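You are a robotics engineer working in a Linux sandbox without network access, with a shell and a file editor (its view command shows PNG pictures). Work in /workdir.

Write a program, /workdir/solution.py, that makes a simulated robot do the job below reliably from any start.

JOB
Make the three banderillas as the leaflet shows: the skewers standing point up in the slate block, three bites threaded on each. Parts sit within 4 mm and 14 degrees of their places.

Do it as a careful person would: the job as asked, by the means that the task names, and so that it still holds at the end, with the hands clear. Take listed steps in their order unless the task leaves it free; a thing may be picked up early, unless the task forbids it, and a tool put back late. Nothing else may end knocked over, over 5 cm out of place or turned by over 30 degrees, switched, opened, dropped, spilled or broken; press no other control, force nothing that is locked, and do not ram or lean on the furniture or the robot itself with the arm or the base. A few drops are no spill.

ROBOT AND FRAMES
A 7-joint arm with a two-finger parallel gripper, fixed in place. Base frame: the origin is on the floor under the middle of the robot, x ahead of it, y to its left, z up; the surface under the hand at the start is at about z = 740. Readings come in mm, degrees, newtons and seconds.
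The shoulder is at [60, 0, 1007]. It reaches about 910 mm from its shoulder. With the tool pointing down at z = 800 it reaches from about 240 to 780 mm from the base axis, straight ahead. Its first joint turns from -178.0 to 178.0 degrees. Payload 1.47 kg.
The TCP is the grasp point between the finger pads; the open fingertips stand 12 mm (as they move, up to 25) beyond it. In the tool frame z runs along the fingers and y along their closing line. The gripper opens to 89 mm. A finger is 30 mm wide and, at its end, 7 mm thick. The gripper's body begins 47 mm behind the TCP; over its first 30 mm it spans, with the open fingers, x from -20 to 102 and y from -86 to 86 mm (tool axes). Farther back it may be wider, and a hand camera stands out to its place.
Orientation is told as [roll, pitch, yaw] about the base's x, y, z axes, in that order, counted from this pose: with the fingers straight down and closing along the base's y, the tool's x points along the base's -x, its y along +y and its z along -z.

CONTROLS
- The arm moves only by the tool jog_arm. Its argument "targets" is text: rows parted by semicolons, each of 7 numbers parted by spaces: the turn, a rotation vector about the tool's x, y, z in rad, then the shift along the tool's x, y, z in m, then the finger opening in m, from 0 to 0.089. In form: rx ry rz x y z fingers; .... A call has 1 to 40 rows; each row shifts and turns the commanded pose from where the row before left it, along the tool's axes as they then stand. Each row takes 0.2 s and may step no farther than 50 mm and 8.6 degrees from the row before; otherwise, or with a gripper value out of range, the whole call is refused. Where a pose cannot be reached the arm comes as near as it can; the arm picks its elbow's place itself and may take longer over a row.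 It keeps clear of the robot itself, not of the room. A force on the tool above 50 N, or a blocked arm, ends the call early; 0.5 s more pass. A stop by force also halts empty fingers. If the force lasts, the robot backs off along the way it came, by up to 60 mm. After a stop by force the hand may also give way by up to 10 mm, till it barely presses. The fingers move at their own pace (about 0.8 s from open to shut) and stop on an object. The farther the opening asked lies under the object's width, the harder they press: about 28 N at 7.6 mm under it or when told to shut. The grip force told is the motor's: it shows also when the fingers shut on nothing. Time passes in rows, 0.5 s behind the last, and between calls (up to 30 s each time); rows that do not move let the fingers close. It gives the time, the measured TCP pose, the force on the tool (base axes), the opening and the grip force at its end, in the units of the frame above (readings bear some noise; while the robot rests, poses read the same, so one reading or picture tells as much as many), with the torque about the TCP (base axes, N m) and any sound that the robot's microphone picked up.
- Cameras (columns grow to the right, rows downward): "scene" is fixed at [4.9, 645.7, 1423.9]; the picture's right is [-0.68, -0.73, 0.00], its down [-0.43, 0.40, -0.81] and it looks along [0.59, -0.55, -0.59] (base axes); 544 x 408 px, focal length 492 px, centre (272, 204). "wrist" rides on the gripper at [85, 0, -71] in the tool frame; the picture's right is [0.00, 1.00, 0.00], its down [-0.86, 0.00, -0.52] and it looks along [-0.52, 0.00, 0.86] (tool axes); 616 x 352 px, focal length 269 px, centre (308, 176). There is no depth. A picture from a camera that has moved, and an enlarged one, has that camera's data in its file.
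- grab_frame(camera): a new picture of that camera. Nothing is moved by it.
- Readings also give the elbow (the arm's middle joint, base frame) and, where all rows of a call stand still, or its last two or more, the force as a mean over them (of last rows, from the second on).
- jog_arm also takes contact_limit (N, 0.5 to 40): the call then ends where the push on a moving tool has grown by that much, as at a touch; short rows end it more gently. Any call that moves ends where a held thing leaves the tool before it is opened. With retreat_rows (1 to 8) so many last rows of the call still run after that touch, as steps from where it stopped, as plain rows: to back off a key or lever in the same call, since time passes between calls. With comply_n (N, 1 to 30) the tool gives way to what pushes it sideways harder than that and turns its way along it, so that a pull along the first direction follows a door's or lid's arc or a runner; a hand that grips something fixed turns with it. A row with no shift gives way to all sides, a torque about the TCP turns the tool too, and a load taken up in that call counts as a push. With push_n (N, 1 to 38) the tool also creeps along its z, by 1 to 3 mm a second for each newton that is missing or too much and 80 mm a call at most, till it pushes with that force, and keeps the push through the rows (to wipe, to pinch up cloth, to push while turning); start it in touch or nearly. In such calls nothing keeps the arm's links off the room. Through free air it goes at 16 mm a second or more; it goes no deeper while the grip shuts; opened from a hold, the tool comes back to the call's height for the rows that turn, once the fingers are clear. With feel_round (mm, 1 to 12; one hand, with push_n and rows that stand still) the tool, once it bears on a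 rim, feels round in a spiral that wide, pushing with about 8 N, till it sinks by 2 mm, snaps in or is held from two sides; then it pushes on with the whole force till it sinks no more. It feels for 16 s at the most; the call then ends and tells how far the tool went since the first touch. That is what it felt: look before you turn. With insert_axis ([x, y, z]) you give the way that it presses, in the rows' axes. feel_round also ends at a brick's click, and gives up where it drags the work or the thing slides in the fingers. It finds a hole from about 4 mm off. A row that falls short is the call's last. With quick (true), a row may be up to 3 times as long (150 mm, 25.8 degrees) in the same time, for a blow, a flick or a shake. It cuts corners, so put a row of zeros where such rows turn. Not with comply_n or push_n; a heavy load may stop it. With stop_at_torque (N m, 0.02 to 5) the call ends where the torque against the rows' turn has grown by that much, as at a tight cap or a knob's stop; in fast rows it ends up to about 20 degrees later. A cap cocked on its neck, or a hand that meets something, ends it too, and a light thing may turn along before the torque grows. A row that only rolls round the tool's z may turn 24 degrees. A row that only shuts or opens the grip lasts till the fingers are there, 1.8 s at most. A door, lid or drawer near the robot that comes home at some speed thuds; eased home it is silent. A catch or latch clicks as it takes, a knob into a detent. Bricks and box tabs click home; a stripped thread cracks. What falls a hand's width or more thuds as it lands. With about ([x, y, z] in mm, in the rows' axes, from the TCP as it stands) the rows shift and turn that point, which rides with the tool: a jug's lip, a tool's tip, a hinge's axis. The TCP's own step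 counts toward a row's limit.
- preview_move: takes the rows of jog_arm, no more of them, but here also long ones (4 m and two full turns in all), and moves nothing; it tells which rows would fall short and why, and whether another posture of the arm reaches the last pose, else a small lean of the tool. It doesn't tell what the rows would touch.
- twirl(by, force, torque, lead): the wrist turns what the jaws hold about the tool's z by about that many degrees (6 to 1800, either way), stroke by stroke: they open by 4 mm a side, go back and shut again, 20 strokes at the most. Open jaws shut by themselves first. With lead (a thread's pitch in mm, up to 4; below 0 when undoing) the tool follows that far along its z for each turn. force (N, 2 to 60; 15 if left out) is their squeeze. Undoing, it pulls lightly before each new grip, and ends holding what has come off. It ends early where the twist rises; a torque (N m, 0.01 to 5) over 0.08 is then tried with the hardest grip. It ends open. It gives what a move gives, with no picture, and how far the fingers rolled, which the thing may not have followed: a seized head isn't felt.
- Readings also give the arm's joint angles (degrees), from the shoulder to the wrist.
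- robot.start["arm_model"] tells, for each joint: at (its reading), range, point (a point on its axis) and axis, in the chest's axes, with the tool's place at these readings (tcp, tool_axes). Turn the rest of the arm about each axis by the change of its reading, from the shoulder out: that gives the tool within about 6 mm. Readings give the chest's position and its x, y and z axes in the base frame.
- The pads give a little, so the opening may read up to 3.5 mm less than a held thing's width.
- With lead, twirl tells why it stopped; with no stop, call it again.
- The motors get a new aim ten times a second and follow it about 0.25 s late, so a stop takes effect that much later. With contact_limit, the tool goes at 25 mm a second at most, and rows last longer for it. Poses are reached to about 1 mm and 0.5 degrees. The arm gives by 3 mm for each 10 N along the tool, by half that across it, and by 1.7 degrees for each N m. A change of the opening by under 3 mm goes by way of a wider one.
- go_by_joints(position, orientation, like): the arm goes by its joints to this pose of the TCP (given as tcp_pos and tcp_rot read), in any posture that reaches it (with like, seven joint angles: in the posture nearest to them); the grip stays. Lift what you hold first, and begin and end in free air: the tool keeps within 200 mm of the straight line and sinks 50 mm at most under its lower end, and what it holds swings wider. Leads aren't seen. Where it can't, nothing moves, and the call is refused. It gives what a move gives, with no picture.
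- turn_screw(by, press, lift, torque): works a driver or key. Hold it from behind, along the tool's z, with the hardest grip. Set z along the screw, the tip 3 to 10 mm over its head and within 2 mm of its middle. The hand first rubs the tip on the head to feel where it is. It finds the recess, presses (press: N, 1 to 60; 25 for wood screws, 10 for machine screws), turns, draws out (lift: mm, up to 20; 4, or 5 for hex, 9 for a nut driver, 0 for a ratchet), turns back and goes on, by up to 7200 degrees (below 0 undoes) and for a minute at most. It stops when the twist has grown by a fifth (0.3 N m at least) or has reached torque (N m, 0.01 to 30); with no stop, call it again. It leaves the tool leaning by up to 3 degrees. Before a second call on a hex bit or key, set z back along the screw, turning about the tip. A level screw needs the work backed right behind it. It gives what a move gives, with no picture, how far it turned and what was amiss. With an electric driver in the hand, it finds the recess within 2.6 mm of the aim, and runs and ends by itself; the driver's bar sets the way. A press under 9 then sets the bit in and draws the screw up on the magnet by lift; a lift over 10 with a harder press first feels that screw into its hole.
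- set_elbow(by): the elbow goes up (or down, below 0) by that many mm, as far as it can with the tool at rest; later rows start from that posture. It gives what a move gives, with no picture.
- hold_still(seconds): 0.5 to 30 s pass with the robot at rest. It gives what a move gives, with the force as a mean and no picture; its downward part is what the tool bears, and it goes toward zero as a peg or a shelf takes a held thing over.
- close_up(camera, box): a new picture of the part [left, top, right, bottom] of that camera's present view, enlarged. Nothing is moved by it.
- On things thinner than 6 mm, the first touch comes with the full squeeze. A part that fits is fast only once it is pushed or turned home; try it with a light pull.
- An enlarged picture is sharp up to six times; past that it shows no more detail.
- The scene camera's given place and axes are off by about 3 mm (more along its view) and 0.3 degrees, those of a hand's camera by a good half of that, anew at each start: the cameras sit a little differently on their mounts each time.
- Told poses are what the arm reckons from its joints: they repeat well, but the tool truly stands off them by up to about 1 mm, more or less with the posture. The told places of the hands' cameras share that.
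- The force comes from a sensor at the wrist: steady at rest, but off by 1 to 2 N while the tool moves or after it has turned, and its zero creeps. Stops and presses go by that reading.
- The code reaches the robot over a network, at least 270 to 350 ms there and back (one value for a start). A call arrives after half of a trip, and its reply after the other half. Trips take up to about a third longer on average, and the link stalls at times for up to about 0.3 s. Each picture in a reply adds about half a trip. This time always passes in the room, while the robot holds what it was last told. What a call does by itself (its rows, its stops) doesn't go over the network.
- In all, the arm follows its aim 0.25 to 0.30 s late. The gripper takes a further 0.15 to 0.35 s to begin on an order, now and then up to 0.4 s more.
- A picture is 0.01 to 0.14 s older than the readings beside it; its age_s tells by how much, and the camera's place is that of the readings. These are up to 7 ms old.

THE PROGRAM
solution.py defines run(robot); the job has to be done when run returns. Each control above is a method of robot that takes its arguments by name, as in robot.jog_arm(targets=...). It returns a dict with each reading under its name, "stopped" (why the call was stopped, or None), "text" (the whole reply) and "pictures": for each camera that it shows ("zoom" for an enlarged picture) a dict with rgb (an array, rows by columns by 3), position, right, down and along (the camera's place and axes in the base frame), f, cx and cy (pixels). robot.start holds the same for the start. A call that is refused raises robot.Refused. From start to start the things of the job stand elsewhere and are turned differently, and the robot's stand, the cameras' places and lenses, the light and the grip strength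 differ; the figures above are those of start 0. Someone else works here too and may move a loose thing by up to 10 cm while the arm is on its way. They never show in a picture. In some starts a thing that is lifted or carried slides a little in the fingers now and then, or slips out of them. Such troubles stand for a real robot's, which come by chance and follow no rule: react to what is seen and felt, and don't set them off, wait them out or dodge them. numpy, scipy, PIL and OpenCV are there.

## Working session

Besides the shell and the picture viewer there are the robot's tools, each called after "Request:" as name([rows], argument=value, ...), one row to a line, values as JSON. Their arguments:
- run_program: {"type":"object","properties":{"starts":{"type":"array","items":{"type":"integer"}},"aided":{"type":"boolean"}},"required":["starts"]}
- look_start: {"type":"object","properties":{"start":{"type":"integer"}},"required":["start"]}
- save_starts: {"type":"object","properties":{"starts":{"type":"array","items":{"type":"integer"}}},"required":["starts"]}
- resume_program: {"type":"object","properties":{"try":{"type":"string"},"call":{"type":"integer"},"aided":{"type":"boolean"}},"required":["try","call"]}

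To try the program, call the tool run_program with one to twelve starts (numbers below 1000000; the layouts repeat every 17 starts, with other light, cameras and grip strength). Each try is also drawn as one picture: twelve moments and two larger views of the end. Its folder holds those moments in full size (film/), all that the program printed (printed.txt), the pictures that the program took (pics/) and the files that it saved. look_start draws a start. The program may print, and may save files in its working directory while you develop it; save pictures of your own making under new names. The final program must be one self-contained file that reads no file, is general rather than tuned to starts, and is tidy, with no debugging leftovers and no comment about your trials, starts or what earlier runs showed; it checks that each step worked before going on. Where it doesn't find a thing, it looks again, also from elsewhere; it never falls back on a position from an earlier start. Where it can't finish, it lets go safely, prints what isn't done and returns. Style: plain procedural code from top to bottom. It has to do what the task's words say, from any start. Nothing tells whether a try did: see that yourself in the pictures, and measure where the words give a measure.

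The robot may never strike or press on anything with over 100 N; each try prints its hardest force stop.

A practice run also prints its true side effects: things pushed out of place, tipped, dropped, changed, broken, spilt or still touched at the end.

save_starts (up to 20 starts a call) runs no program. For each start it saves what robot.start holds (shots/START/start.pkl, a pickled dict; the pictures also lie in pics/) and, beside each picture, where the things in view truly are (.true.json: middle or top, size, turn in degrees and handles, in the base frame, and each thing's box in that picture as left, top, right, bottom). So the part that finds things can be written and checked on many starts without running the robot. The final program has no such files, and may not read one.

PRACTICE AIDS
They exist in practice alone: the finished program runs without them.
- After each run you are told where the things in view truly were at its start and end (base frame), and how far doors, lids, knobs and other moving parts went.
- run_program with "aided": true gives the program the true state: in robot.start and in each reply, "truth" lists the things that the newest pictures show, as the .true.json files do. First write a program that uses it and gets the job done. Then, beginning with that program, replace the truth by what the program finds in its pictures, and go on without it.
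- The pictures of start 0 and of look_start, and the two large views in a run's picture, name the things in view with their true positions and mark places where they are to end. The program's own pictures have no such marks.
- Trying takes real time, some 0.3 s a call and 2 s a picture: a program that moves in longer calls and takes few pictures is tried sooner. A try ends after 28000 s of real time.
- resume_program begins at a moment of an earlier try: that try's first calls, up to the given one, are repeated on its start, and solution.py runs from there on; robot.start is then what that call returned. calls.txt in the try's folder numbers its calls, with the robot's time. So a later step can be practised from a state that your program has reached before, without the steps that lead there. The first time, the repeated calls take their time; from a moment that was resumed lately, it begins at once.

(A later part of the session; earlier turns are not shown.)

Request:
run_program(starts=[1], aided=true)

```text
start 1: the program ran to its end; ended at 5 s after 11 calls; force stops 0; side effects: none; picture: runs/002_start1/film.png
truly, at the start (base frame, mm): slate block middle [597.0, 128.0, 756.0], turned -25.0 degrees; skewer middle [698.0, 437.0, 746.0], turned 74.0 degrees; cheese cube middle [396.0, 193.0, 750.0], turned -130.0 degrees; cherry pepper middle [535.0, 506.0, 760.0], turned 13.0 degrees; green olive middle [360.0, 323.0, 753.0], turned -108.0 degrees; skewer middle [810.0, -1.0, 746.0], turned 88.0 degrees; chorizo piece middle [624.0, 286.0, 749.0], turned 27.0 degrees; cocktail onion middle [425.0, 252.0, 749.0], turned 46.0 degrees; black olive middle [742.0, 249.0, 751.0], turned 9.0 degrees; skewer middle [699.0, -116.0, 746.0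], turned 74.0 degrees; cheese cube middle [885.0, -5.0, 750.0], turned 12.0 degrees; cherry pepper middle [703.0, -15.0, 750.0], turned -117.0 degrees; green olive middle [495.0, 298.0, 753.0], turned -148.0 degrees; small board middle [595.0, -80.0, 745.0], turned -90.0 degrees
truly, at the end (base frame, mm): slate block middle [597.0, 128.0, 756.0], turned -25.0 degrees; skewer middle [698.0, 437.0, 746.0], turned 74.0 degrees; cheese cube middle [396.0, 193.0, 750.0], turned -130.0 degrees; cherry pepper middle [535.0, 506.0, 760.0], turned 13.0 degrees; green olive middle [360.0, 323.0, 753.0], turned -108.0 degrees; skewer middle [810.0, -1.0, 746.0], turned 88.0 degrees; chorizo piece middle [624.0, 286.0, 749.0], turned 27.0 degrees; cocktail onion middle [425.0, 252.0, 749.0], turned 46.0 degrees; black olive middle [742.0, 249.0, 751.0], turned 9.0 degrees; skewer middle [699.0, -116.0, 746.0], turned 74.0 degrees; cheese cube middle [885.0, -5.0, 750.0], turned 12.0 degrees; cherry pepper middle [703.0, -15.0, 750.0], turned -117.0 degrees; green olive middle [495.0, 298.0, 753.0], turned -148.0 degrees; small board middle [595.0, -80.0, 745.0], turned -90.0 degrees
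772.0]}, {'name': 'skewer', 'centre': [698.0, 437.0, 746.0], 'size': [12.0, 12.0, 124.0], 'yaw': 74.0, 'tilt': 90, 'foot_top_z': [740.0, 752.0]}, {'name': 'cheese cube', 'centre': [396.0, 193.0, 750.0], 'size': [22.0, 22.0, 20.0], 'yaw': -130.0, 'tilt': 0, 'foot_top_z': [740.0, 760.0]}, {'name': 'cherry pepper', 'centre': [535.0, 506.0, 760.0], 'size': [28.0, 28.0, 21.0], 'yaw': 13.0, 'tilt': 0, 'foot_top_z': [750.0, 771.0]}, {'name': 'green olive', 'centre': [360.0, 323.0, 753.0], 'size': [22.0, 22.0, 26.0], 'yaw': -108.0, 'tilt': 0, 'foot_top_z': [740.0, 766.0]}, {'name': 'skewer', 'centre': [810.0, -1.0, 746.0], 'size': [12.0, 12.0, 124.0], 'yaw': 88.0, 'tilt': 90, 'foot_top_z': [740.0, 752.0]}, {'name': 'chorizo piece', 'centre': [624.0, 286.0, 749.0], 'size': [28.0, 28.0, 18.0], 'yaw': 27.0, 'tilt': 0, 'foot_top_z': [740.0, 758.0]}, {'name': 'cocktail onion', 'centre': [425.0, 252.0, 749.0], 'size': [23.0, 23.0, 19.0], 'yaw': 46.0, 'tilt': 0, 'foot_top_z': [740.0, 759.0]}, {'name': 'black olive', 'centre': [742.0, 249.0, 751.0], 'size': [20.0, 20.0, 23.0], 'yaw': 9.0, 'tilt': 0, 'foot_top_z': [740.0, 763.0]}, {'name': 'skewer', 'centre': [699.0, -116.0, 746.0], 'size': [12.0, 12.0, 124.0], 'yaw': 74.0, 'tilt': 90, 'foot_top_z': [740.0, 752.0]}, {'name': 'cheese cube', 'centre': [885.0, -5.0, 750.0], 'size': [22.0, 22.0, 20.0], 'yaw': 12.0, 'tilt': 0, 'foot_top_z': [740.0, 760.0]}, {'name': 'cherry pepper', 'centre': [703.0, -15.0, 750.0], 'size': [28.0, 28.0, 21.0], 'yaw': -117.0, 'tilt': 180, 'foot_top_z': [740.0, 761.0]}, {'name': 'green olive', 'centre': [495.0, 298.0, 753.0], 'size': [22.0, 22.0, 26.0], 'yaw': -148.0, 'tilt': 0, 'foot_top_z': [740.0, 766.0]}, {'name': 'small board', 'centre': [595.0, -80.0, 745.0], 'size': [190.0, 130.0, 10.0], 'yaw': -90.0, 'tilt':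 0, 'foot_top_z': [740.0, 750.0]}]
1.70 times; it has an f, cx and cy of its own (408, 544, 3)
5.10 times; it has an f, cx and cy of its own (408, 544, 3)
4.53 times; it has an f, cx and cy of its own (408, 544, 3)
5.10 times; it has an f, cx and cy of its own (408, 544, 3)
5.10 times; it has an f, cx and cy of its own (408, 544, 3)
5.10 times; it has an f, cx and cy of its own (408, 544, 3)
4.53 times; it has an f, cx and cy of its own (408, 544, 3)
6.80 times; it has an f, cx and cy of its own (408, 544, 3)
4.53 times; it has an f, cx and cy of its own (408, 544, 3)
4.08 times; it has an f, cx and cy of its own (408, 544, 3)
4.53 times; it has an f, cx and cy of its own (408, 544, 3)
```

```bash
cd /workdir; ls -R runs/002_start1; cat > mont.py <<'E'
import sys,cv2,numpy as np
out=sys.argv[1];n=int(sys.argv[2]);fs=sys.argv[3:]
ims=[cv2.imread(f) for f in fs]
h=max(i.shape[0] for i in ims);w=max(i.shape[1] for i in ims)
R=(len(ims)+n-1)//n
M=np.zeros((R*h,n*w,3),np.uint8)
for k,i in enumerate(ims):
    M[k//n*h:k//n*h+i.shape[0],k%n*w:k%n*w+i.shape[1]]=i
    cv2.putText(M,fs[k].split('/')[-1],(k%n*w+3,k//n*h+12),0,0.4,(255,255,0),1)
cv2.imwrite(out,M)
E
python3 mont.py pics/a.png 4 runs/002_start1/pics/*zoom.png
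```

```text
runs/002_start1:
calls.txt
film
film.png
pics
printed.txt
solution.py

runs/002_start1/film:
00_0s.png
01_0s.png
02_0s.png
03_5s.png
04_5s.png
05_5s.png
06_5s.png
07_5s.png
08_5s.png
09_5s.png
10_5s.png
11_5s.png

runs/002_start1/pics:
000_scene.json
000_scene.png
000_wrist.json
000_wrist.png
001_zoom.json
001_zoom.png
002_zoom.json
002_zoom.png
003_zoom.json
003_zoom.png
004_zoom.json
004_zoom.png
005_zoom.json
005_zoom.png
006_zoom.json
006_zoom.png
007_zoom.json
007_zoom.png
008_zoom.json
008_zoom.png
009_zoom.json
009_zoom.png
010_zoom.json
010_zoom.png
011_zoom.json
011_zoom.png
```

View /workdir/pics/a.png

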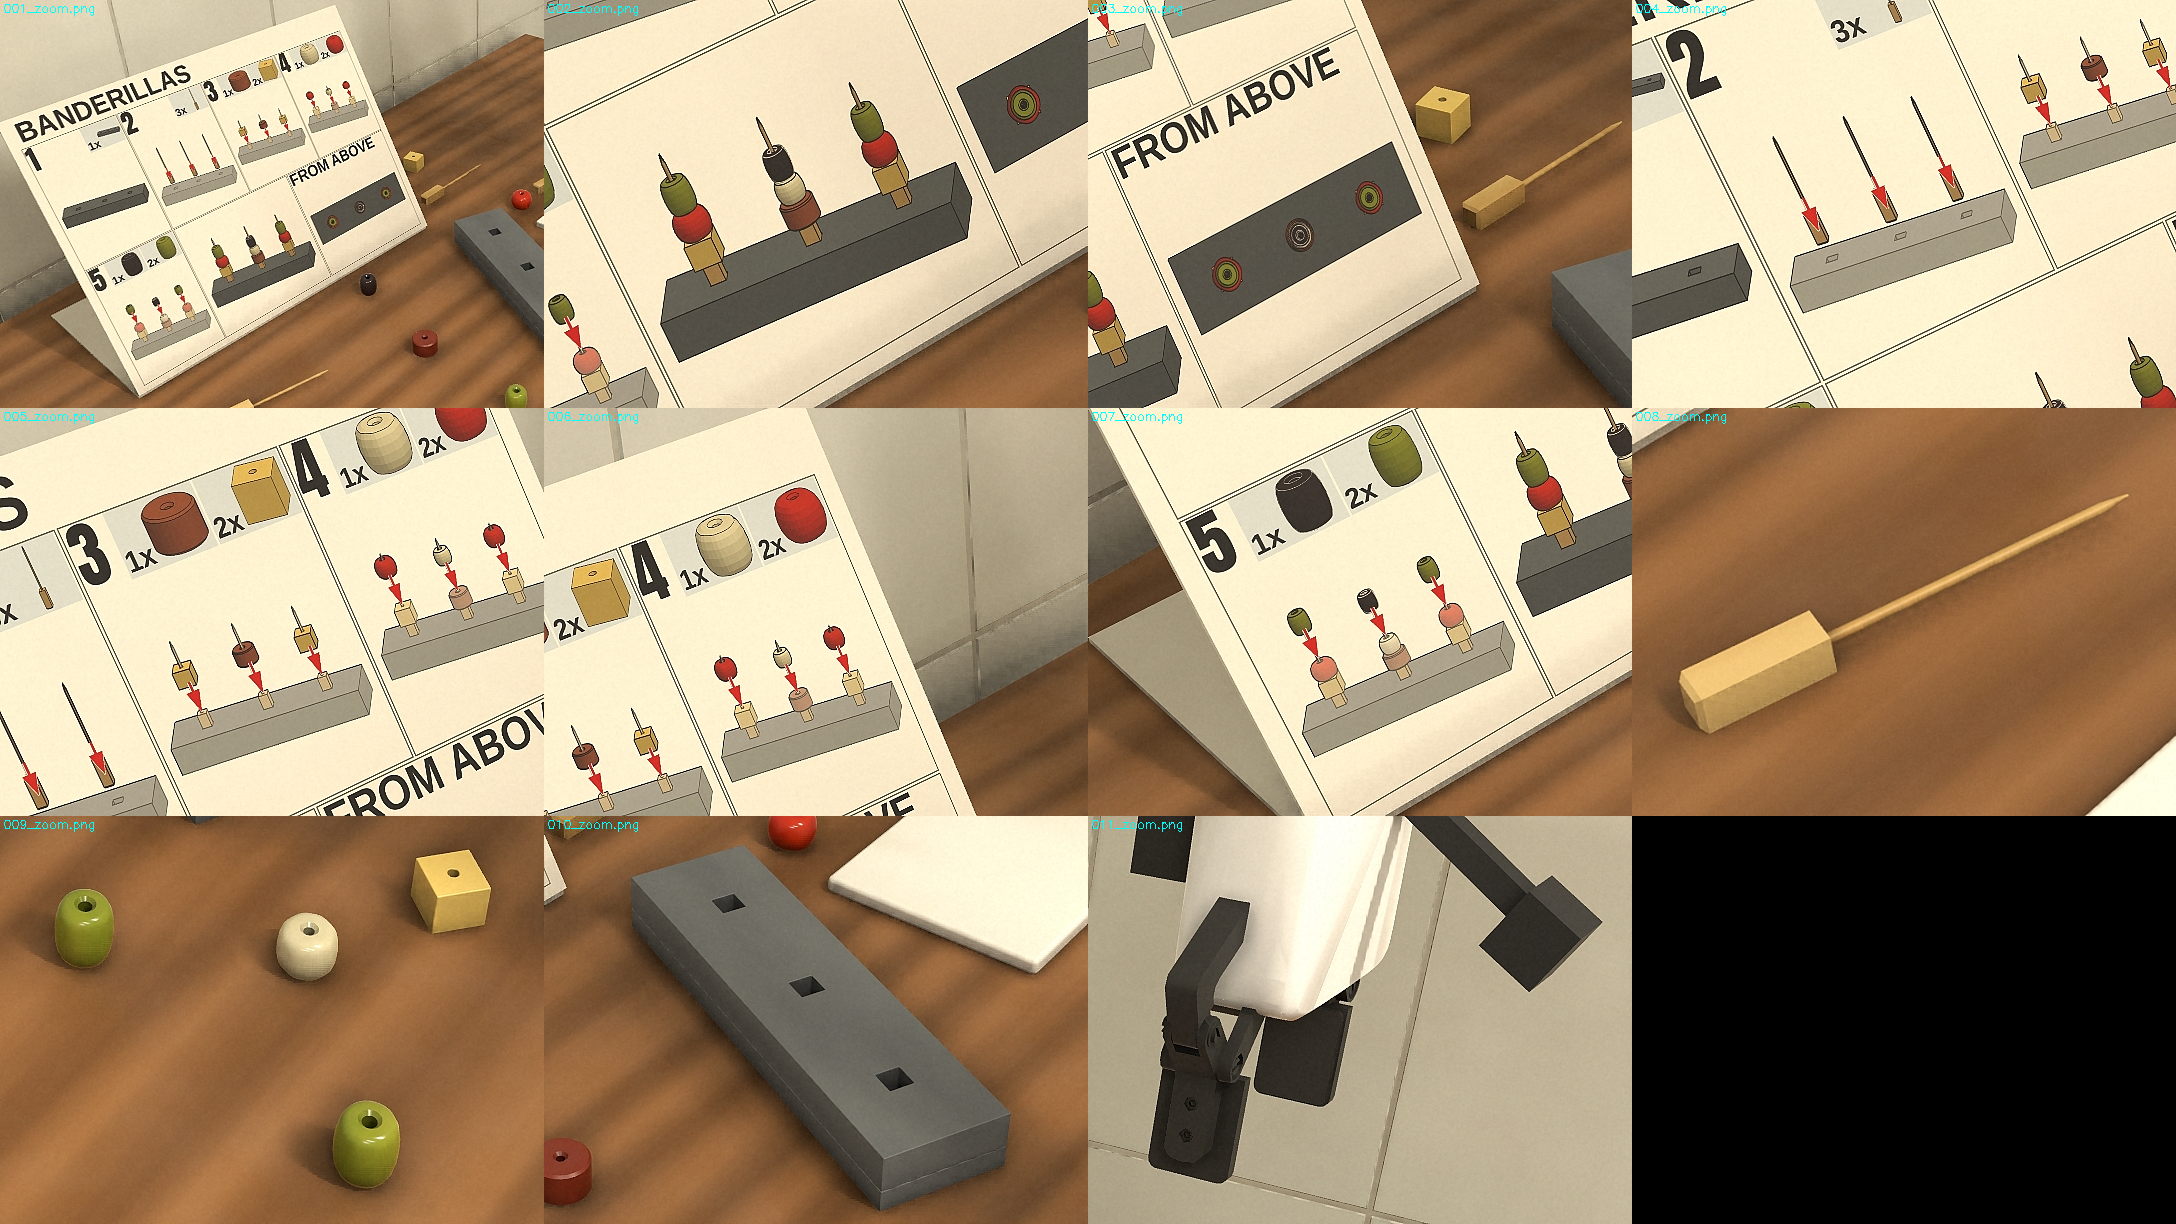

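View /workdir/pics/m1.png

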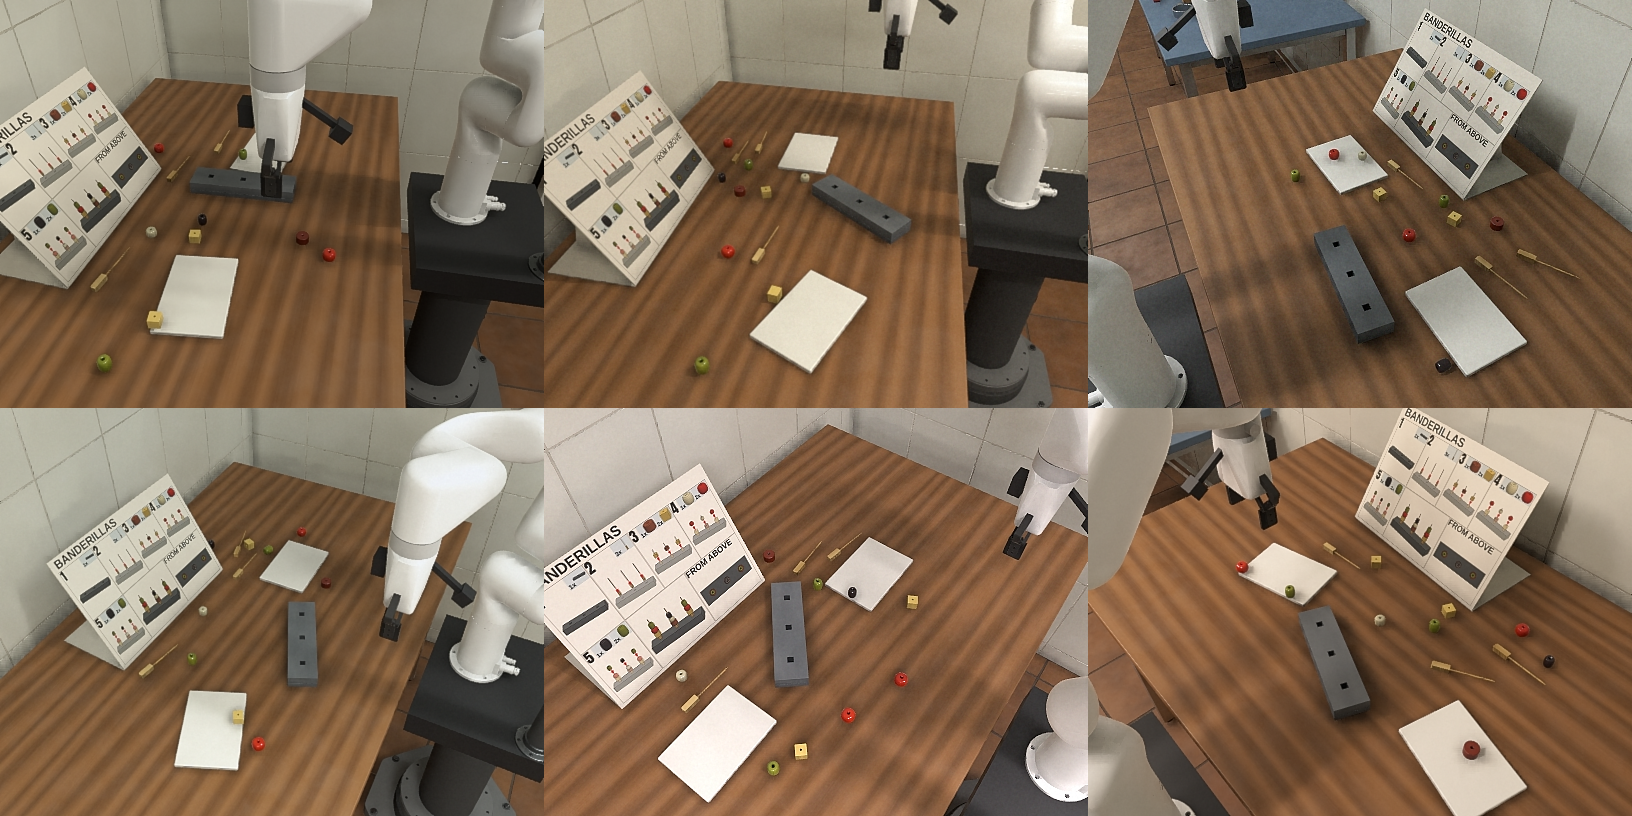

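View /workdir/pics/m2.png

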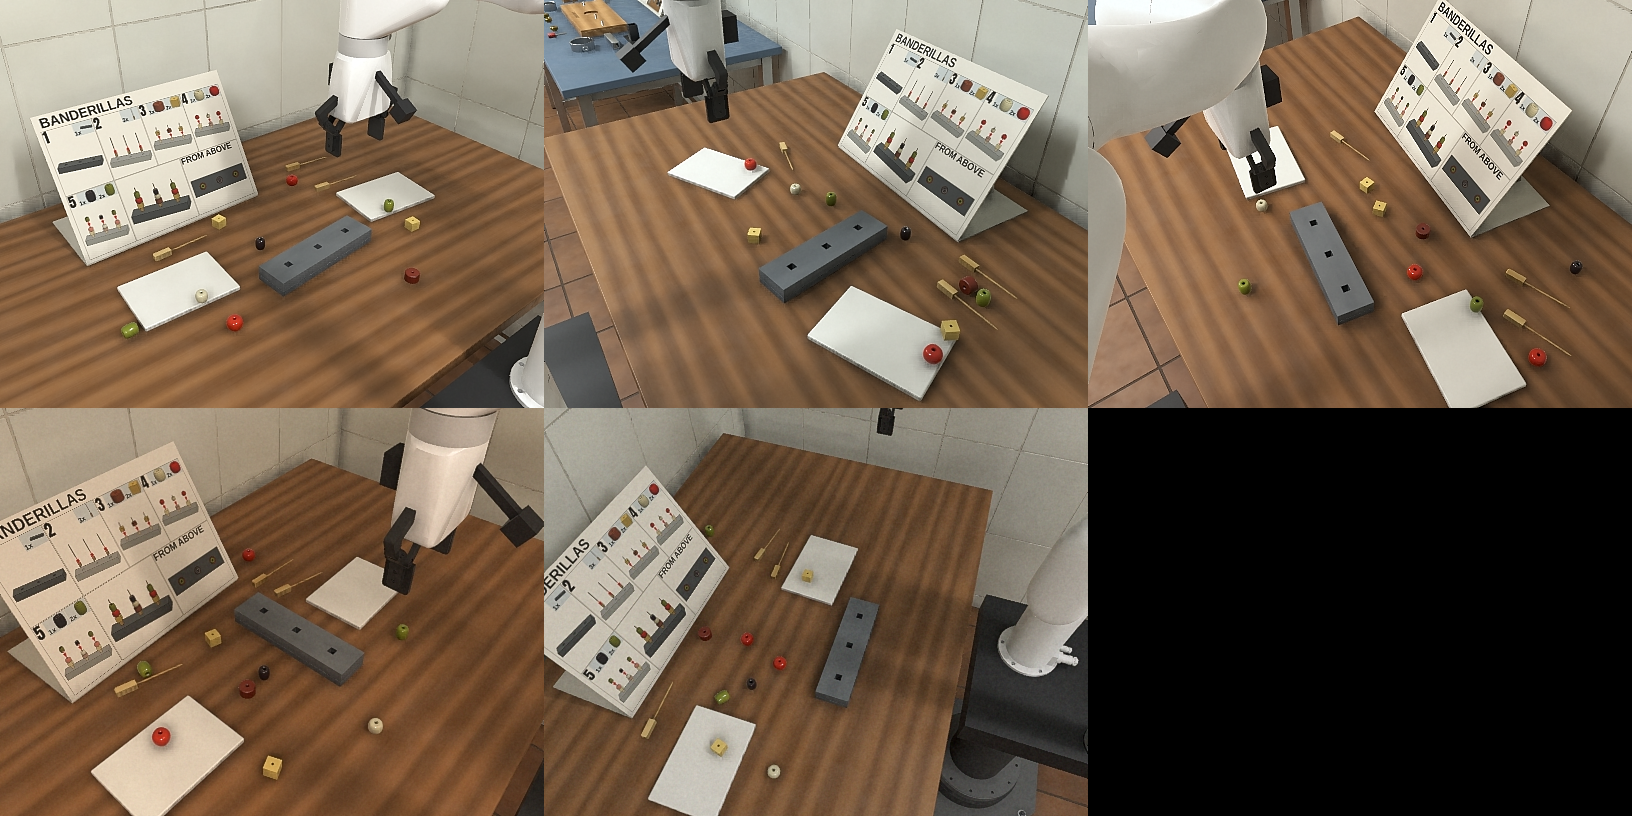

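View /workdir/runs/002_start1/film.png

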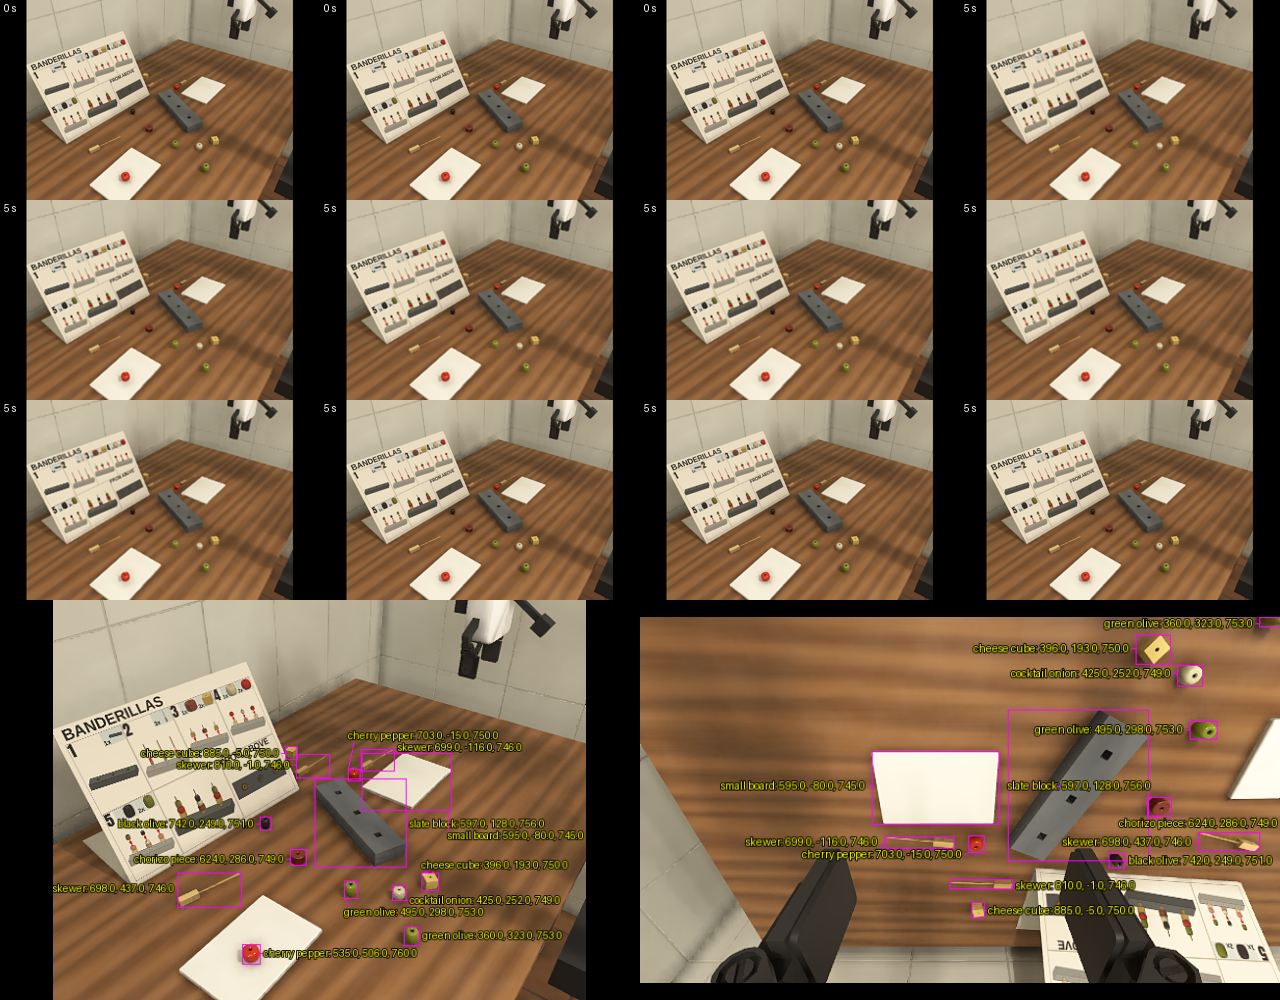

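```bash
cd /workdir; cat > solution.py <<'E'
import numpy as np, cv2, time, os, sys
def run(robot):
    print(os.getcwd(), os.listdir('.'), sys.version, cv2.__version__, os.cpu_count(), os.path.exists('/workdir/mont.py'))
    def T(name,**k):
        t=time.time()
        try:
            r=getattr(robot,name)(**k)
        except robot.Refused as e:
            print('REFUSED',name,e);return
        print('>>',name,k,'%.2f'%(time.time()-t),type(r),[k for k in r.keys()],list(r['pictures'].keys()));print(r['text'])
        return r
    T('jog_arm',targets='0 0 0 0 0 0.02 0.089')
    T('preview_move',targets='0 0 0 -0.5 0 0.02 0.089')
    T('preview_move',targets='0 0 0 -0.1 0 0.02 0.089')
    T('go_by_joints',position=[450,400,900],orientation=[0,0,35],like=[40,0,0,90,0,90,0])
    r=T('grab_frame',camera='scene')
    p=r['pictures']['scene']
    def zoom(P,s):
        d=np.array(P)-p['position'];z=d@p['along'];u=p['cx']+p['f']*(d@p['right'])/z;v=p['cy']+p['f']*(d@p['down'])/z
        h=s*p['f']/z
        T('close_up',camera='scene',box=[u-h*4/3,v-h,u+h*4/3,v+h])
    for w in (0.089,0.05,0.025,0):
        T('jog_arm',targets='0 0 0 0 0 0 %f'%w)
        zoom([450,400,940],90)
        T('grab_frame',camera='wrist')
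    T('go_by_joints',position=[450,400,900],orientation=[0,0,125])
    for w in (0.089,0.05,0.025,0):
        T('jog_arm',targets='0 0 0 0 0 0 %f'%w)
        zoom([450,400,940],90)
    T('close_up',camera='wrist',box=[250,200,370,320])
    T('hold_still',seconds=10)
E
```

```text
(no output)
```

Request:
run_program(starts=[1])

```text
start 1: the program ran to its end; ended at 43 s after 28 calls; force stops 0; side effects: none; picture: runs/003_start1/film.png
truly, at the start (base frame, mm): slate block middle [597.0, 128.0, 756.0], turned -25.0 degrees; skewer middle [698.0, 437.0, 746.0], turned 74.0 degrees; cheese cube middle [396.0, 193.0, 750.0], turned -130.0 degrees; cherry pepper middle [535.0, 506.0, 760.0], turned 13.0 degrees; green olive middle [360.0, 323.0, 753.0], turned -108.0 degrees; skewer middle [810.0, -1.0, 746.0], turned 88.0 degrees; chorizo piece middle [624.0, 286.0, 749.0], turned 27.0 degrees; cocktail onion middle [425.0, 252.0, 749.0], turned 46.0 degrees; black olive middle [742.0, 249.0, 751.0], turned 9.0 degrees; skewer middle [699.0, -116.0, 746.0], turned 74.0 degrees; cheese cube middle [885.0, -5.0, 750.0], turned 12.0 degrees; cherry pepper middle [703.0, -15.0, 750.0], turned -117.0 degrees; green olive middle [495.0, 298.0, 753.0], turned -148.0 degrees; small board middle [595.0, -80.0, 745.0], turned -90.0 degrees
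truly, at the end (base frame, mm): slate block middle [597.0, 128.0, 756.0], turned -25.0 degrees; skewer middle [698.0, 437.0, 746.0], turned 74.0 degrees; cheese cube middle [396.0, 193.0, 750.0], turned -130.0 degrees; cherry pepper middle [535.0, 506.0, 760.0], turned 13.0 degrees; green olive middle [360.0, 323.0, 753.0], turned -108.0 degrees; chorizo piece middle [624.0, 286.0, 749.0], turned 27.0 degrees; cocktail onion middle [425.0, 252.0, 749.0], turned 46.0 degrees; black olive middle [742.0, 249.0, 751.0], turned 9.0 degrees; cheese cube middle [885.0, -5.0, 750.0], turned 12.0 degrees; green olive middle [495.0, 298.0, 753.0], turned -148.0 degrees; small board middle [545.0, 491.0, 745.0], turned -89.0 degrees; leaflet middle [886.0, 304.0, 873.0], turned -95.0 degrees
0.01, 0.0]
width: 24.7
finger_force: 0.2
joint angles: [-2.3, 101.7, 122.1, 95.5, -100.2, 122.6, 141.7]
elbow: [353.9, 32.9, 975.1]
joints allow a turn about the tool's z of: [40.0, -310.0]
chest position: [-0.3, -0.2, 1007.1]
chest axes: [[1.0, 0.0, 0.0], [0.0, 1.0, 0.0], [0.0, 0.0, 1.0]]
>> close_up {'camera': 'scene', 'box': [np.float64(202.4595828427078), np.float64(185.106678452517), np.float64(382.01549101332745), np.float64(319.7736095804818)]} 0.92 <class 'dict'> ['stopped', 'text', '3.03 times; it has an f, cx and cy of its own', 'pictures'] ['zoom']
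3.03 times; it has an f, cx and cy of its own
>> jog_arm {'targets': '0 0 0 0 0 0 0.000000'} 1.64 <class 'dict'> ['stopped', 'text', 'time_s', 'tcp_pos', 'tcp_rot', 'ft_force', 'mean force', 'torque', 'width', 'finger_force', 'joint angles', 'elbow', "joints allow a turn about the tool's z of", 'chest position', 'chest axes', 'pictures'] []
time_s: 31.0
tcp_pos: [450.5, 400.0, 900.3]
tcp_rot: [0.1, -0.1, 125.2]
ft_force: [0.0, -0.6, 0.3]
mean force: [0.03, -0.51, 0.27]
torque: [0.09, 0.0, 0.0]
width: 0.0
finger_force: 22.5
joint angles: [-2.3, 101.7, 122.1, 95.5, -100.2, 122.6, 141.7]
elbow: [353.9, 32.9, 975.1]
joints allow a turn about the tool's z of: [40.0, -310.0]
chest position: [-0.3, -0.2, 1007.1]
chest axes: [[1.0, 0.0, 0.0], [0.0, 1.0, 0.0], [0.0, 0.0, 1.0]]
>> close_up {'camera': 'scene', 'box': [np.float64(202.4595828427078), np.float64(185.106678452517), np.float64(382.01549101332745), np.float64(319.7736095804818)]} 0.76 <class 'dict'> ['stopped', 'text', '3.03 times; it has an f, cx and cy of its own', 'pictures'] ['zoom']
3.03 times; it has an f, cx and cy of its own
>> close_up {'camera': 'wrist', 'box': [250, 200, 370, 320]} 0.72 <class 'dict'> ['stopped', 'text', '2.93 times; it has an f, cx and cy of its own', 'pictures'] ['zoom']
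2.93 times; it has an f, cx and cy of its own
>> hold_still {'seconds': 10} 6.52 <class 'dict'> ['stopped', 'text', 'time_s', 'tcp_pos', 'tcp_rot', 'ft_force', 'mean force', 'torque', 'width', 'finger_force', 'joint angles', 'elbow', 'chest position', 'chest axes', 'pictures'] []
time_s: 42.8
tcp_pos: [450.5, 400.0, 900.3]
tcp_rot: [0.1, -0.1, 125.2]
ft_force: [-0.2, -0.3, 0.4]
mean force: [-0.24, -0.55, 0.19]
torque: [0.06, -0.04, 0.0]
width: 0.0
finger_force: 22.6
joint angles: [-2.3, 101.7, 122.1, 95.5, -100.2, 122.6, 141.7]
elbow: [353.9, 32.9, 975.1]
chest position: [-0.3, -0.2, 1007.1]
chest axes: [[1.0, 0.0, 0.0], [0.0, 1.0, 0.0], [0.0, 0.0, 1.0]]
```

```bash
cd /workdir; ls runs; cut -c1-400 runs/003*/printed.txt | head -70; grep '>>' runs/003*/printed.txt | cut -c1-170; ls runs/003*/pics | tr '\n' ' '; cat runs/003*/calls.txt | head
```

```text
002_start1
003_start1
/workdir/runs/003_start1 ['.link', 'solution.py', 'printed.txt', 'pics'] 3.13.15 (main, Aug  5 2026, 12:25:43) [GCC 15.3.0] 4.12.0 2 True
>> jog_arm {'targets': '0 0 0 0 0 0.02 0.089'} 0.56 <class 'dict'> ['stopped', 'text', 'time_s', 'tcp_pos', 'tcp_rot', 'ft_force', 'torque', 'width', 'finger_force', 'joint angles', 'elbow', "joints allow a turn about the tool's z of", 'chest position', 'chest axes', 'pictures'] []
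time_s: 0.9
tcp_pos: [463.0, -44.3, 1046.3]
tcp_rot: [-0.1, 0.0, -0.1]
ft_force: [-0.2, 0.5, 0.2]
torque: [-0.07, -0.02, 0.0]
width: 88.8
finger_force: 0.0
joint angles: [78.5, -44.3, -60.8, 116.1, -37.6, 89.5, -153.0]
elbow: [68.2, -192.1, 1234.9]
joints allow a turn about the tool's z of: [360.0, -40.0]
chest position: [-0.3, -0.2, 1007.1]
chest axes: [[1.0, 0.0, 0.0], [0.0, 1.0, 0.0], [0.0, 0.0, 1.0]]
>> preview_move {'targets': '0 0 0 -0.5 0 0.02 0.089'} 0.42 <class 'dict'> ['stopped', 'text', 'would fall short', 'pictures'] []
would fall short: row 1 (row 1: joint 7 at its end (1 is at the shoulder); short by 241.0 mm and 0.0 degrees; no clear posture reaches the last pose from here)
>> preview_move {'targets': '0 0 0 -0.1 0 0.02 0.089'} 0.25 <class 'dict'> ['stopped', 'text', 'every row is in reach', 'pictures'] []
every row is in reach
>> go_by_joints {'position': [450, 400, 900], 'orientation': [0, 0, 35], 'like': [40, 0, 0, 90, 0, 90, 0]} 2.60 <class 'dict'> ['stopped', 'text', 'time_s', 'tcp_pos', 'tcp_rot', 'ft_force', 'torque', 'width', 'finger_force', 'joint angles', 'elbow', 'chest position', 'chest axes', 'pictures'] []
time_s: 5.9
tcp_pos: [450.0, 400.0, 900.1]
tcp_rot: [0.0, 0.0, 35.0]
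ft_force: [-0.1, -0.2, 0.0]
torque: [0.03, -0.02, 0.0]
width: 88.8
finger_force: 0.0
joint angles: [-10.2, 83.8, 105.0, 95.7, -82.1, 104.2, -127.7]
elbow: [354.0, -0.9, 1052.0]
chest position: [-0.3, -0.2, 1007.1]
chest axes: [[1.0, -0.0001, 0.0], [0.0001, 1.0, 0.0], [0.0, 0.0, 1.0]]
>> grab_frame {'camera': 'scene'} 0.83 <class 'dict'> ['stopped', 'text', 'taken', 'pictures'] ['scene']
taken
>> jog_arm {'targets': '0 0 0 0 0 0 0.089000'} 0.65 <class 'dict'> ['stopped', 'text', 'time_s', 'tcp_pos', 'tcp_rot', 'ft_force', 'mean force', 'torque', 'width', 'finger_force', 'joint angles', 'elbow', "joints allow a turn about the tool's z of", 'chest position', 'chest axes', 'pictures'] []
time_s: 7.5
tcp_pos: [449.9, 400.2, 900.1]
tcp_rot: [-0.1, 0.0, 35.1]
ft_force: [-0.1, 0.1, 0.2]
mean force: [-0.14, -0.06, 0.15]
torque: [-0.02, -0.03, 0.0]
width: 88.8
finger_force: 0.0
joint angles: [-10.1, 83.6, 105.0, 95.7, -82.1, 104.2, -127.8]
elbow: [354.0, -0.9, 1053.1]
joints allow a turn about the tool's z of: [330.0, -40.0]
chest position: [-0.3, -0.2, 1007.1]
chest axes: [[1.0, 0.0, 0.0], [0.0, 1.0, 0.0], [0.0, 0.0, 1.0]]
>> close_up {'camera': 'scene', 'box': [np.float64(202.4595828427078), np.float64(185.106678452517), np.float64(382.01549101332745), np.float64(319.7736095804818)]} 0.67 <class 'dict'> ['stopped', 'text', '3.03 times; it has an f, cx and cy of its own', 'pictures'] ['zoom']
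3.03 times; it has an f, cx and cy of its own
>> grab_frame {'camera': 'wrist'} 1.00 <class 'dict'> ['stopped', 'text', 'taken', 'pictures'] ['wrist']
taken
>> jog_arm {'targets': '0 0 0 0 0 0 0.050000'} 1.07 <class 'dict'> ['stopped', 'text', 'time_s', 'tcp_pos', 'tcp_rot', 'ft_force', 'mean force', 'torque', 'width', 'finger_force', 'joint angles', 'elbow', "joints allow a turn about the tool's z of", 'chest position', 'chest axes', 'pictures'] []
time_s: 10.2
tcp_pos: [449.9, 400.2, 900.1]
tcp_rot: [-0.1, 0.0, 35.1]
ft_force: [-0.2, -0.1, 0.0]
mean force: [-0.1, -0.08, 0.12]
torque: [0.01, -0.03, -0.01]
width: 49.9
finger_force: 0.0
joint angles: [-10.1, 83.6, 105.0, 95.7, -82.1, 104.2, -127.8]
elbow: [354.0, -0.9, 1053.1]
joints allow a turn about the tool's z of: [330.0, -40.0]
chest position: [-0.3, -0.2, 1007.1]
chest axes: [[1.0, 0.0, 0.0], [0.0, 1.0, 0.0], [0.0, 0.0, 1.0]]
>> close_up {'camera': 'scene', 'box': [np.float64(202.4595828427078), np.float64(185.106678452517), np.float64(382.01549101332745), np.float64(319.7736095804818)]} 0.61 <class 'dict'> ['stopped', 'text', '3.03 times; it has an f, cx and cy of its own', 'pictures'] ['zoom']
3.03 times; it has an f, cx and cy of its own
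>> grab_frame {'camera': 'wrist'} 0.72 <class 'dict'> ['stopped', 'text', 'taken', 'pictures'] ['wrist']
taken
>> jog_arm {'targets': '0 0 0 0 0 0 0.025000'} 1.11 <class 'dict'> ['stopped', 'text', 'time_s', 'tcp_pos', 'tcp_rot', 'ft_force', 'mean force', 'torque', 'width', 'finger_force', 'joint angles', 'elbow', "joints allow a turn about the tool's z of", 'chest position', 'chest axes', 'pictures'] []
time_s: 12.7
>> jog_arm {'targets': '0 0 0 0 0 0.02 0.089'} 0.56 <class 'dict'> ['stopped', 'text', 'time_s', 'tcp_pos', 'tcp_rot', 'ft_force', 'torque', 'width', 'finger_force', 'joi
>> preview_move {'targets': '0 0 0 -0.5 0 0.02 0.089'} 0.42 <class 'dict'> ['stopped', 'text', 'would fall short', 'pictures'] []
>> preview_move {'targets': '0 0 0 -0.1 0 0.02 0.089'} 0.25 <class 'dict'> ['stopped', 'text', 'every row is in reach', 'pictures'] []
>> go_by_joints {'position': [450, 400, 900], 'orientation': [0, 0, 35], 'like': [40, 0, 0, 90, 0, 90, 0]} 2.60 <class 'dict'> ['stopped', 'text', 'time_s', 'tcp_pos', 't
>> grab_frame {'camera': 'scene'} 0.83 <class 'dict'> ['stopped', 'text', 'taken', 'pictures'] ['scene']
>> jog_arm {'targets': '0 0 0 0 0 0 0.089000'} 0.65 <class 'dict'> ['stopped', 'text', 'time_s', 'tcp_pos', 'tcp_rot', 'ft_force', 'mean force', 'torque', 'width', 'finge
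>> close_up {'camera': 'scene', 'box': [np.float64(202.4595828427078), np.float64(185.106678452517), np.float64(382.01549101332745), np.float64(319.7736095804818)]} 0.67 
>> grab_frame {'camera': 'wrist'} 1.00 <class 'dict'> ['stopped', 'text', 'taken', 'pictures'] ['wrist']
>> jog_arm {'targets': '0 0 0 0 0 0 0.050000'} 1.07 <class 'dict'> ['stopped', 'text', 'time_s', 'tcp_pos', 'tcp_rot', 'ft_force', 'mean force', 'torque', 'width', 'finge
>> close_up {'camera': 'scene', 'box': [np.float64(202.4595828427078), np.float64(185.106678452517), np.float64(382.01549101332745), np.float64(319.7736095804818)]} 0.61 
>> grab_frame {'camera': 'wrist'} 0.72 <class 'dict'> ['stopped', 'text', 'taken', 'pictures'] ['wrist']
>> jog_arm {'targets': '0 0 0 0 0 0 0.025000'} 1.11 <class 'dict'> ['stopped', 'text', 'time_s', 'tcp_pos', 'tcp_rot', 'ft_force', 'mean force', 'torque', 'width', 'finge
>> close_up {'camera': 'scene', 'box': [np.float64(202.4595828427078), np.float64(185.106678452517), np.float64(382.01549101332745), np.float64(319.7736095804818)]} 0.87 
>> grab_frame {'camera': 'wrist'} 0.57 <class 'dict'> ['stopped', 'text', 'taken', 'pictures'] ['wrist']
>> jog_arm {'targets': '0 0 0 0 0 0 0.000000'} 0.74 <class 'dict'> ['stopped', 'text', 'time_s', 'tcp_pos', 'tcp_rot', 'ft_force', 'mean force', 'torque', 'width', 'finge
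>> close_up {'camera': 'scene', 'box': [np.float64(202.4595828427078), np.float64(185.106678452517), np.float64(382.01549101332745), np.float64(319.7736095804818)]} 0.59 
>> grab_frame {'camera': 'wrist'} 0.90 <class 'dict'> ['stopped', 'text', 'taken', 'pictures'] ['wrist']
>> go_by_joints {'position': [450, 400, 900], 'orientation': [0, 0, 125]} 5.13 <class 'dict'> ['stopped', 'text', 'time_s', 'tcp_pos', 'tcp_rot', 'ft_force', 'torque', 'w
>> jog_arm {'targets': '0 0 0 0 0 0 0.089000'} 1.95 <class 'dict'> ['stopped', 'text', 'time_s', 'tcp_pos', 'tcp_rot', 'ft_force', 'mean force', 'torque', 'width', 'finge
>> close_up {'camera': 'scene', 'box': [np.float64(202.4595828427078), np.float64(185.106678452517), np.float64(382.01549101332745), np.float64(319.7736095804818)]} 0.73 
>> jog_arm {'targets': '0 0 0 0 0 0 0.050000'} 1.56 <class 'dict'> ['stopped', 'text', 'time_s', 'tcp_pos', 'tcp_rot', 'ft_force', 'mean force', 'torque', 'width', 'finge
>> close_up {'camera': 'scene', 'box': [np.float64(202.4595828427078), np.float64(185.106678452517), np.float64(382.01549101332745), np.float64(319.7736095804818)]} 0.76 
>> jog_arm {'targets': '0 0 0 0 0 0 0.025000'} 1.54 <class 'dict'> ['stopped', 'text', 'time_s', 'tcp_pos', 'tcp_rot', 'ft_force', 'mean force', 'torque', 'width', 'finge
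>> close_up {'camera': 'scene', 'box': [np.float64(202.4595828427078), np.float64(185.106678452517), np.float64(382.01549101332745), np.float64(319.7736095804818)]} 0.92 
>> jog_arm {'targets': '0 0 0 0 0 0 0.000000'} 1.64 <class 'dict'> ['stopped', 'text', 'time_s', 'tcp_pos', 'tcp_rot', 'ft_force', 'mean force', 'torque', 'width', 'finge
>> close_up {'camera': 'scene', 'box': [np.float64(202.4595828427078), np.float64(185.106678452517), np.float64(382.01549101332745), np.float64(319.7736095804818)]} 0.76 
>> close_up {'camera': 'wrist', 'box': [250, 200, 370, 320]} 0.72 <class 'dict'> ['stopped', 'text', '2.93 times; it has an f, cx and cy of its own', 'pictures'] ['zoom']
>> hold_still {'seconds': 10} 6.52 <class 'dict'> ['stopped', 'text', 'time_s', 'tcp_pos', 'tcp_rot', 'ft_force', 'mean force', 'torque', 'width', 'finger_force', 'joint 
000_scene.json 000_scene.png 000_wrist.json 000_wrist.png 006_scene.json 006_scene.png 008_zoom.json 008_zoom.png 009_wrist.json 009_wrist.png 011_zoom.json 011_zoom.png 012_wrist.json 012_wrist.png 015_zoom.json 015_zoom.png 016_wrist.json 016_wrist.png 018_zoom.json 018_zoom.png 019_wrist.json 019_wrist.png 023_zoom.json 023_zoom.png 025_zoom.json 025_zoom.png 028_zoom.json 028_zoom.png 030_zoom.json 030_zoom.png 031_zoom.json 031_zoom.png 1 0.9 s jog_arm
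2 1.3 s preview_move
3 1.6 s preview_move
4 5.9 s go_by_joints
5 6.2 s grab_frame
6 7.5 s jog_arm
7 7.8 s close_up
8 8.3 s grab_frame
9 10.2 s jog_arm
10 10.5 s close_up
```

```bash
cd /workdir; P=runs/003_start1/pics; python3 mont.py pics/a.png 4 $P/0{08,11,15,18,23,25,28,30}_zoom.png $P/0{09,12,16,19}_wrist.png; cat $P/031_zoom.json; python3 -c "
import cv2;print(cv2.imread('$P/031_zoom.png').shape)"; which gcc g++ cc; pip list 2>/dev/null
```

```text
{"position": [499.1, 330.3, 970.1], "right": [-0.8174, -0.5761, 0.0047], "down": [-0.4907, 0.7005, 0.5181], "along": [-0.3018, 0.4212, -0.8553], "f": 788.0, "cx": 302.1, "cy": -70.4, "age_s": 0.019}(352, 616, 3)which: no gcc in (/usr/local/sbin:/usr/local/bin:/usr/sbin:/usr/bin:/sbin:/bin)
which: no g++ in (/usr/local/sbin:/usr/local/bin:/usr/sbin:/usr/bin:/sbin:/bin)
which: no cc in (/usr/local/sbin:/usr/local/bin:/usr/sbin:/usr/bin:/sbin:/bin)
```

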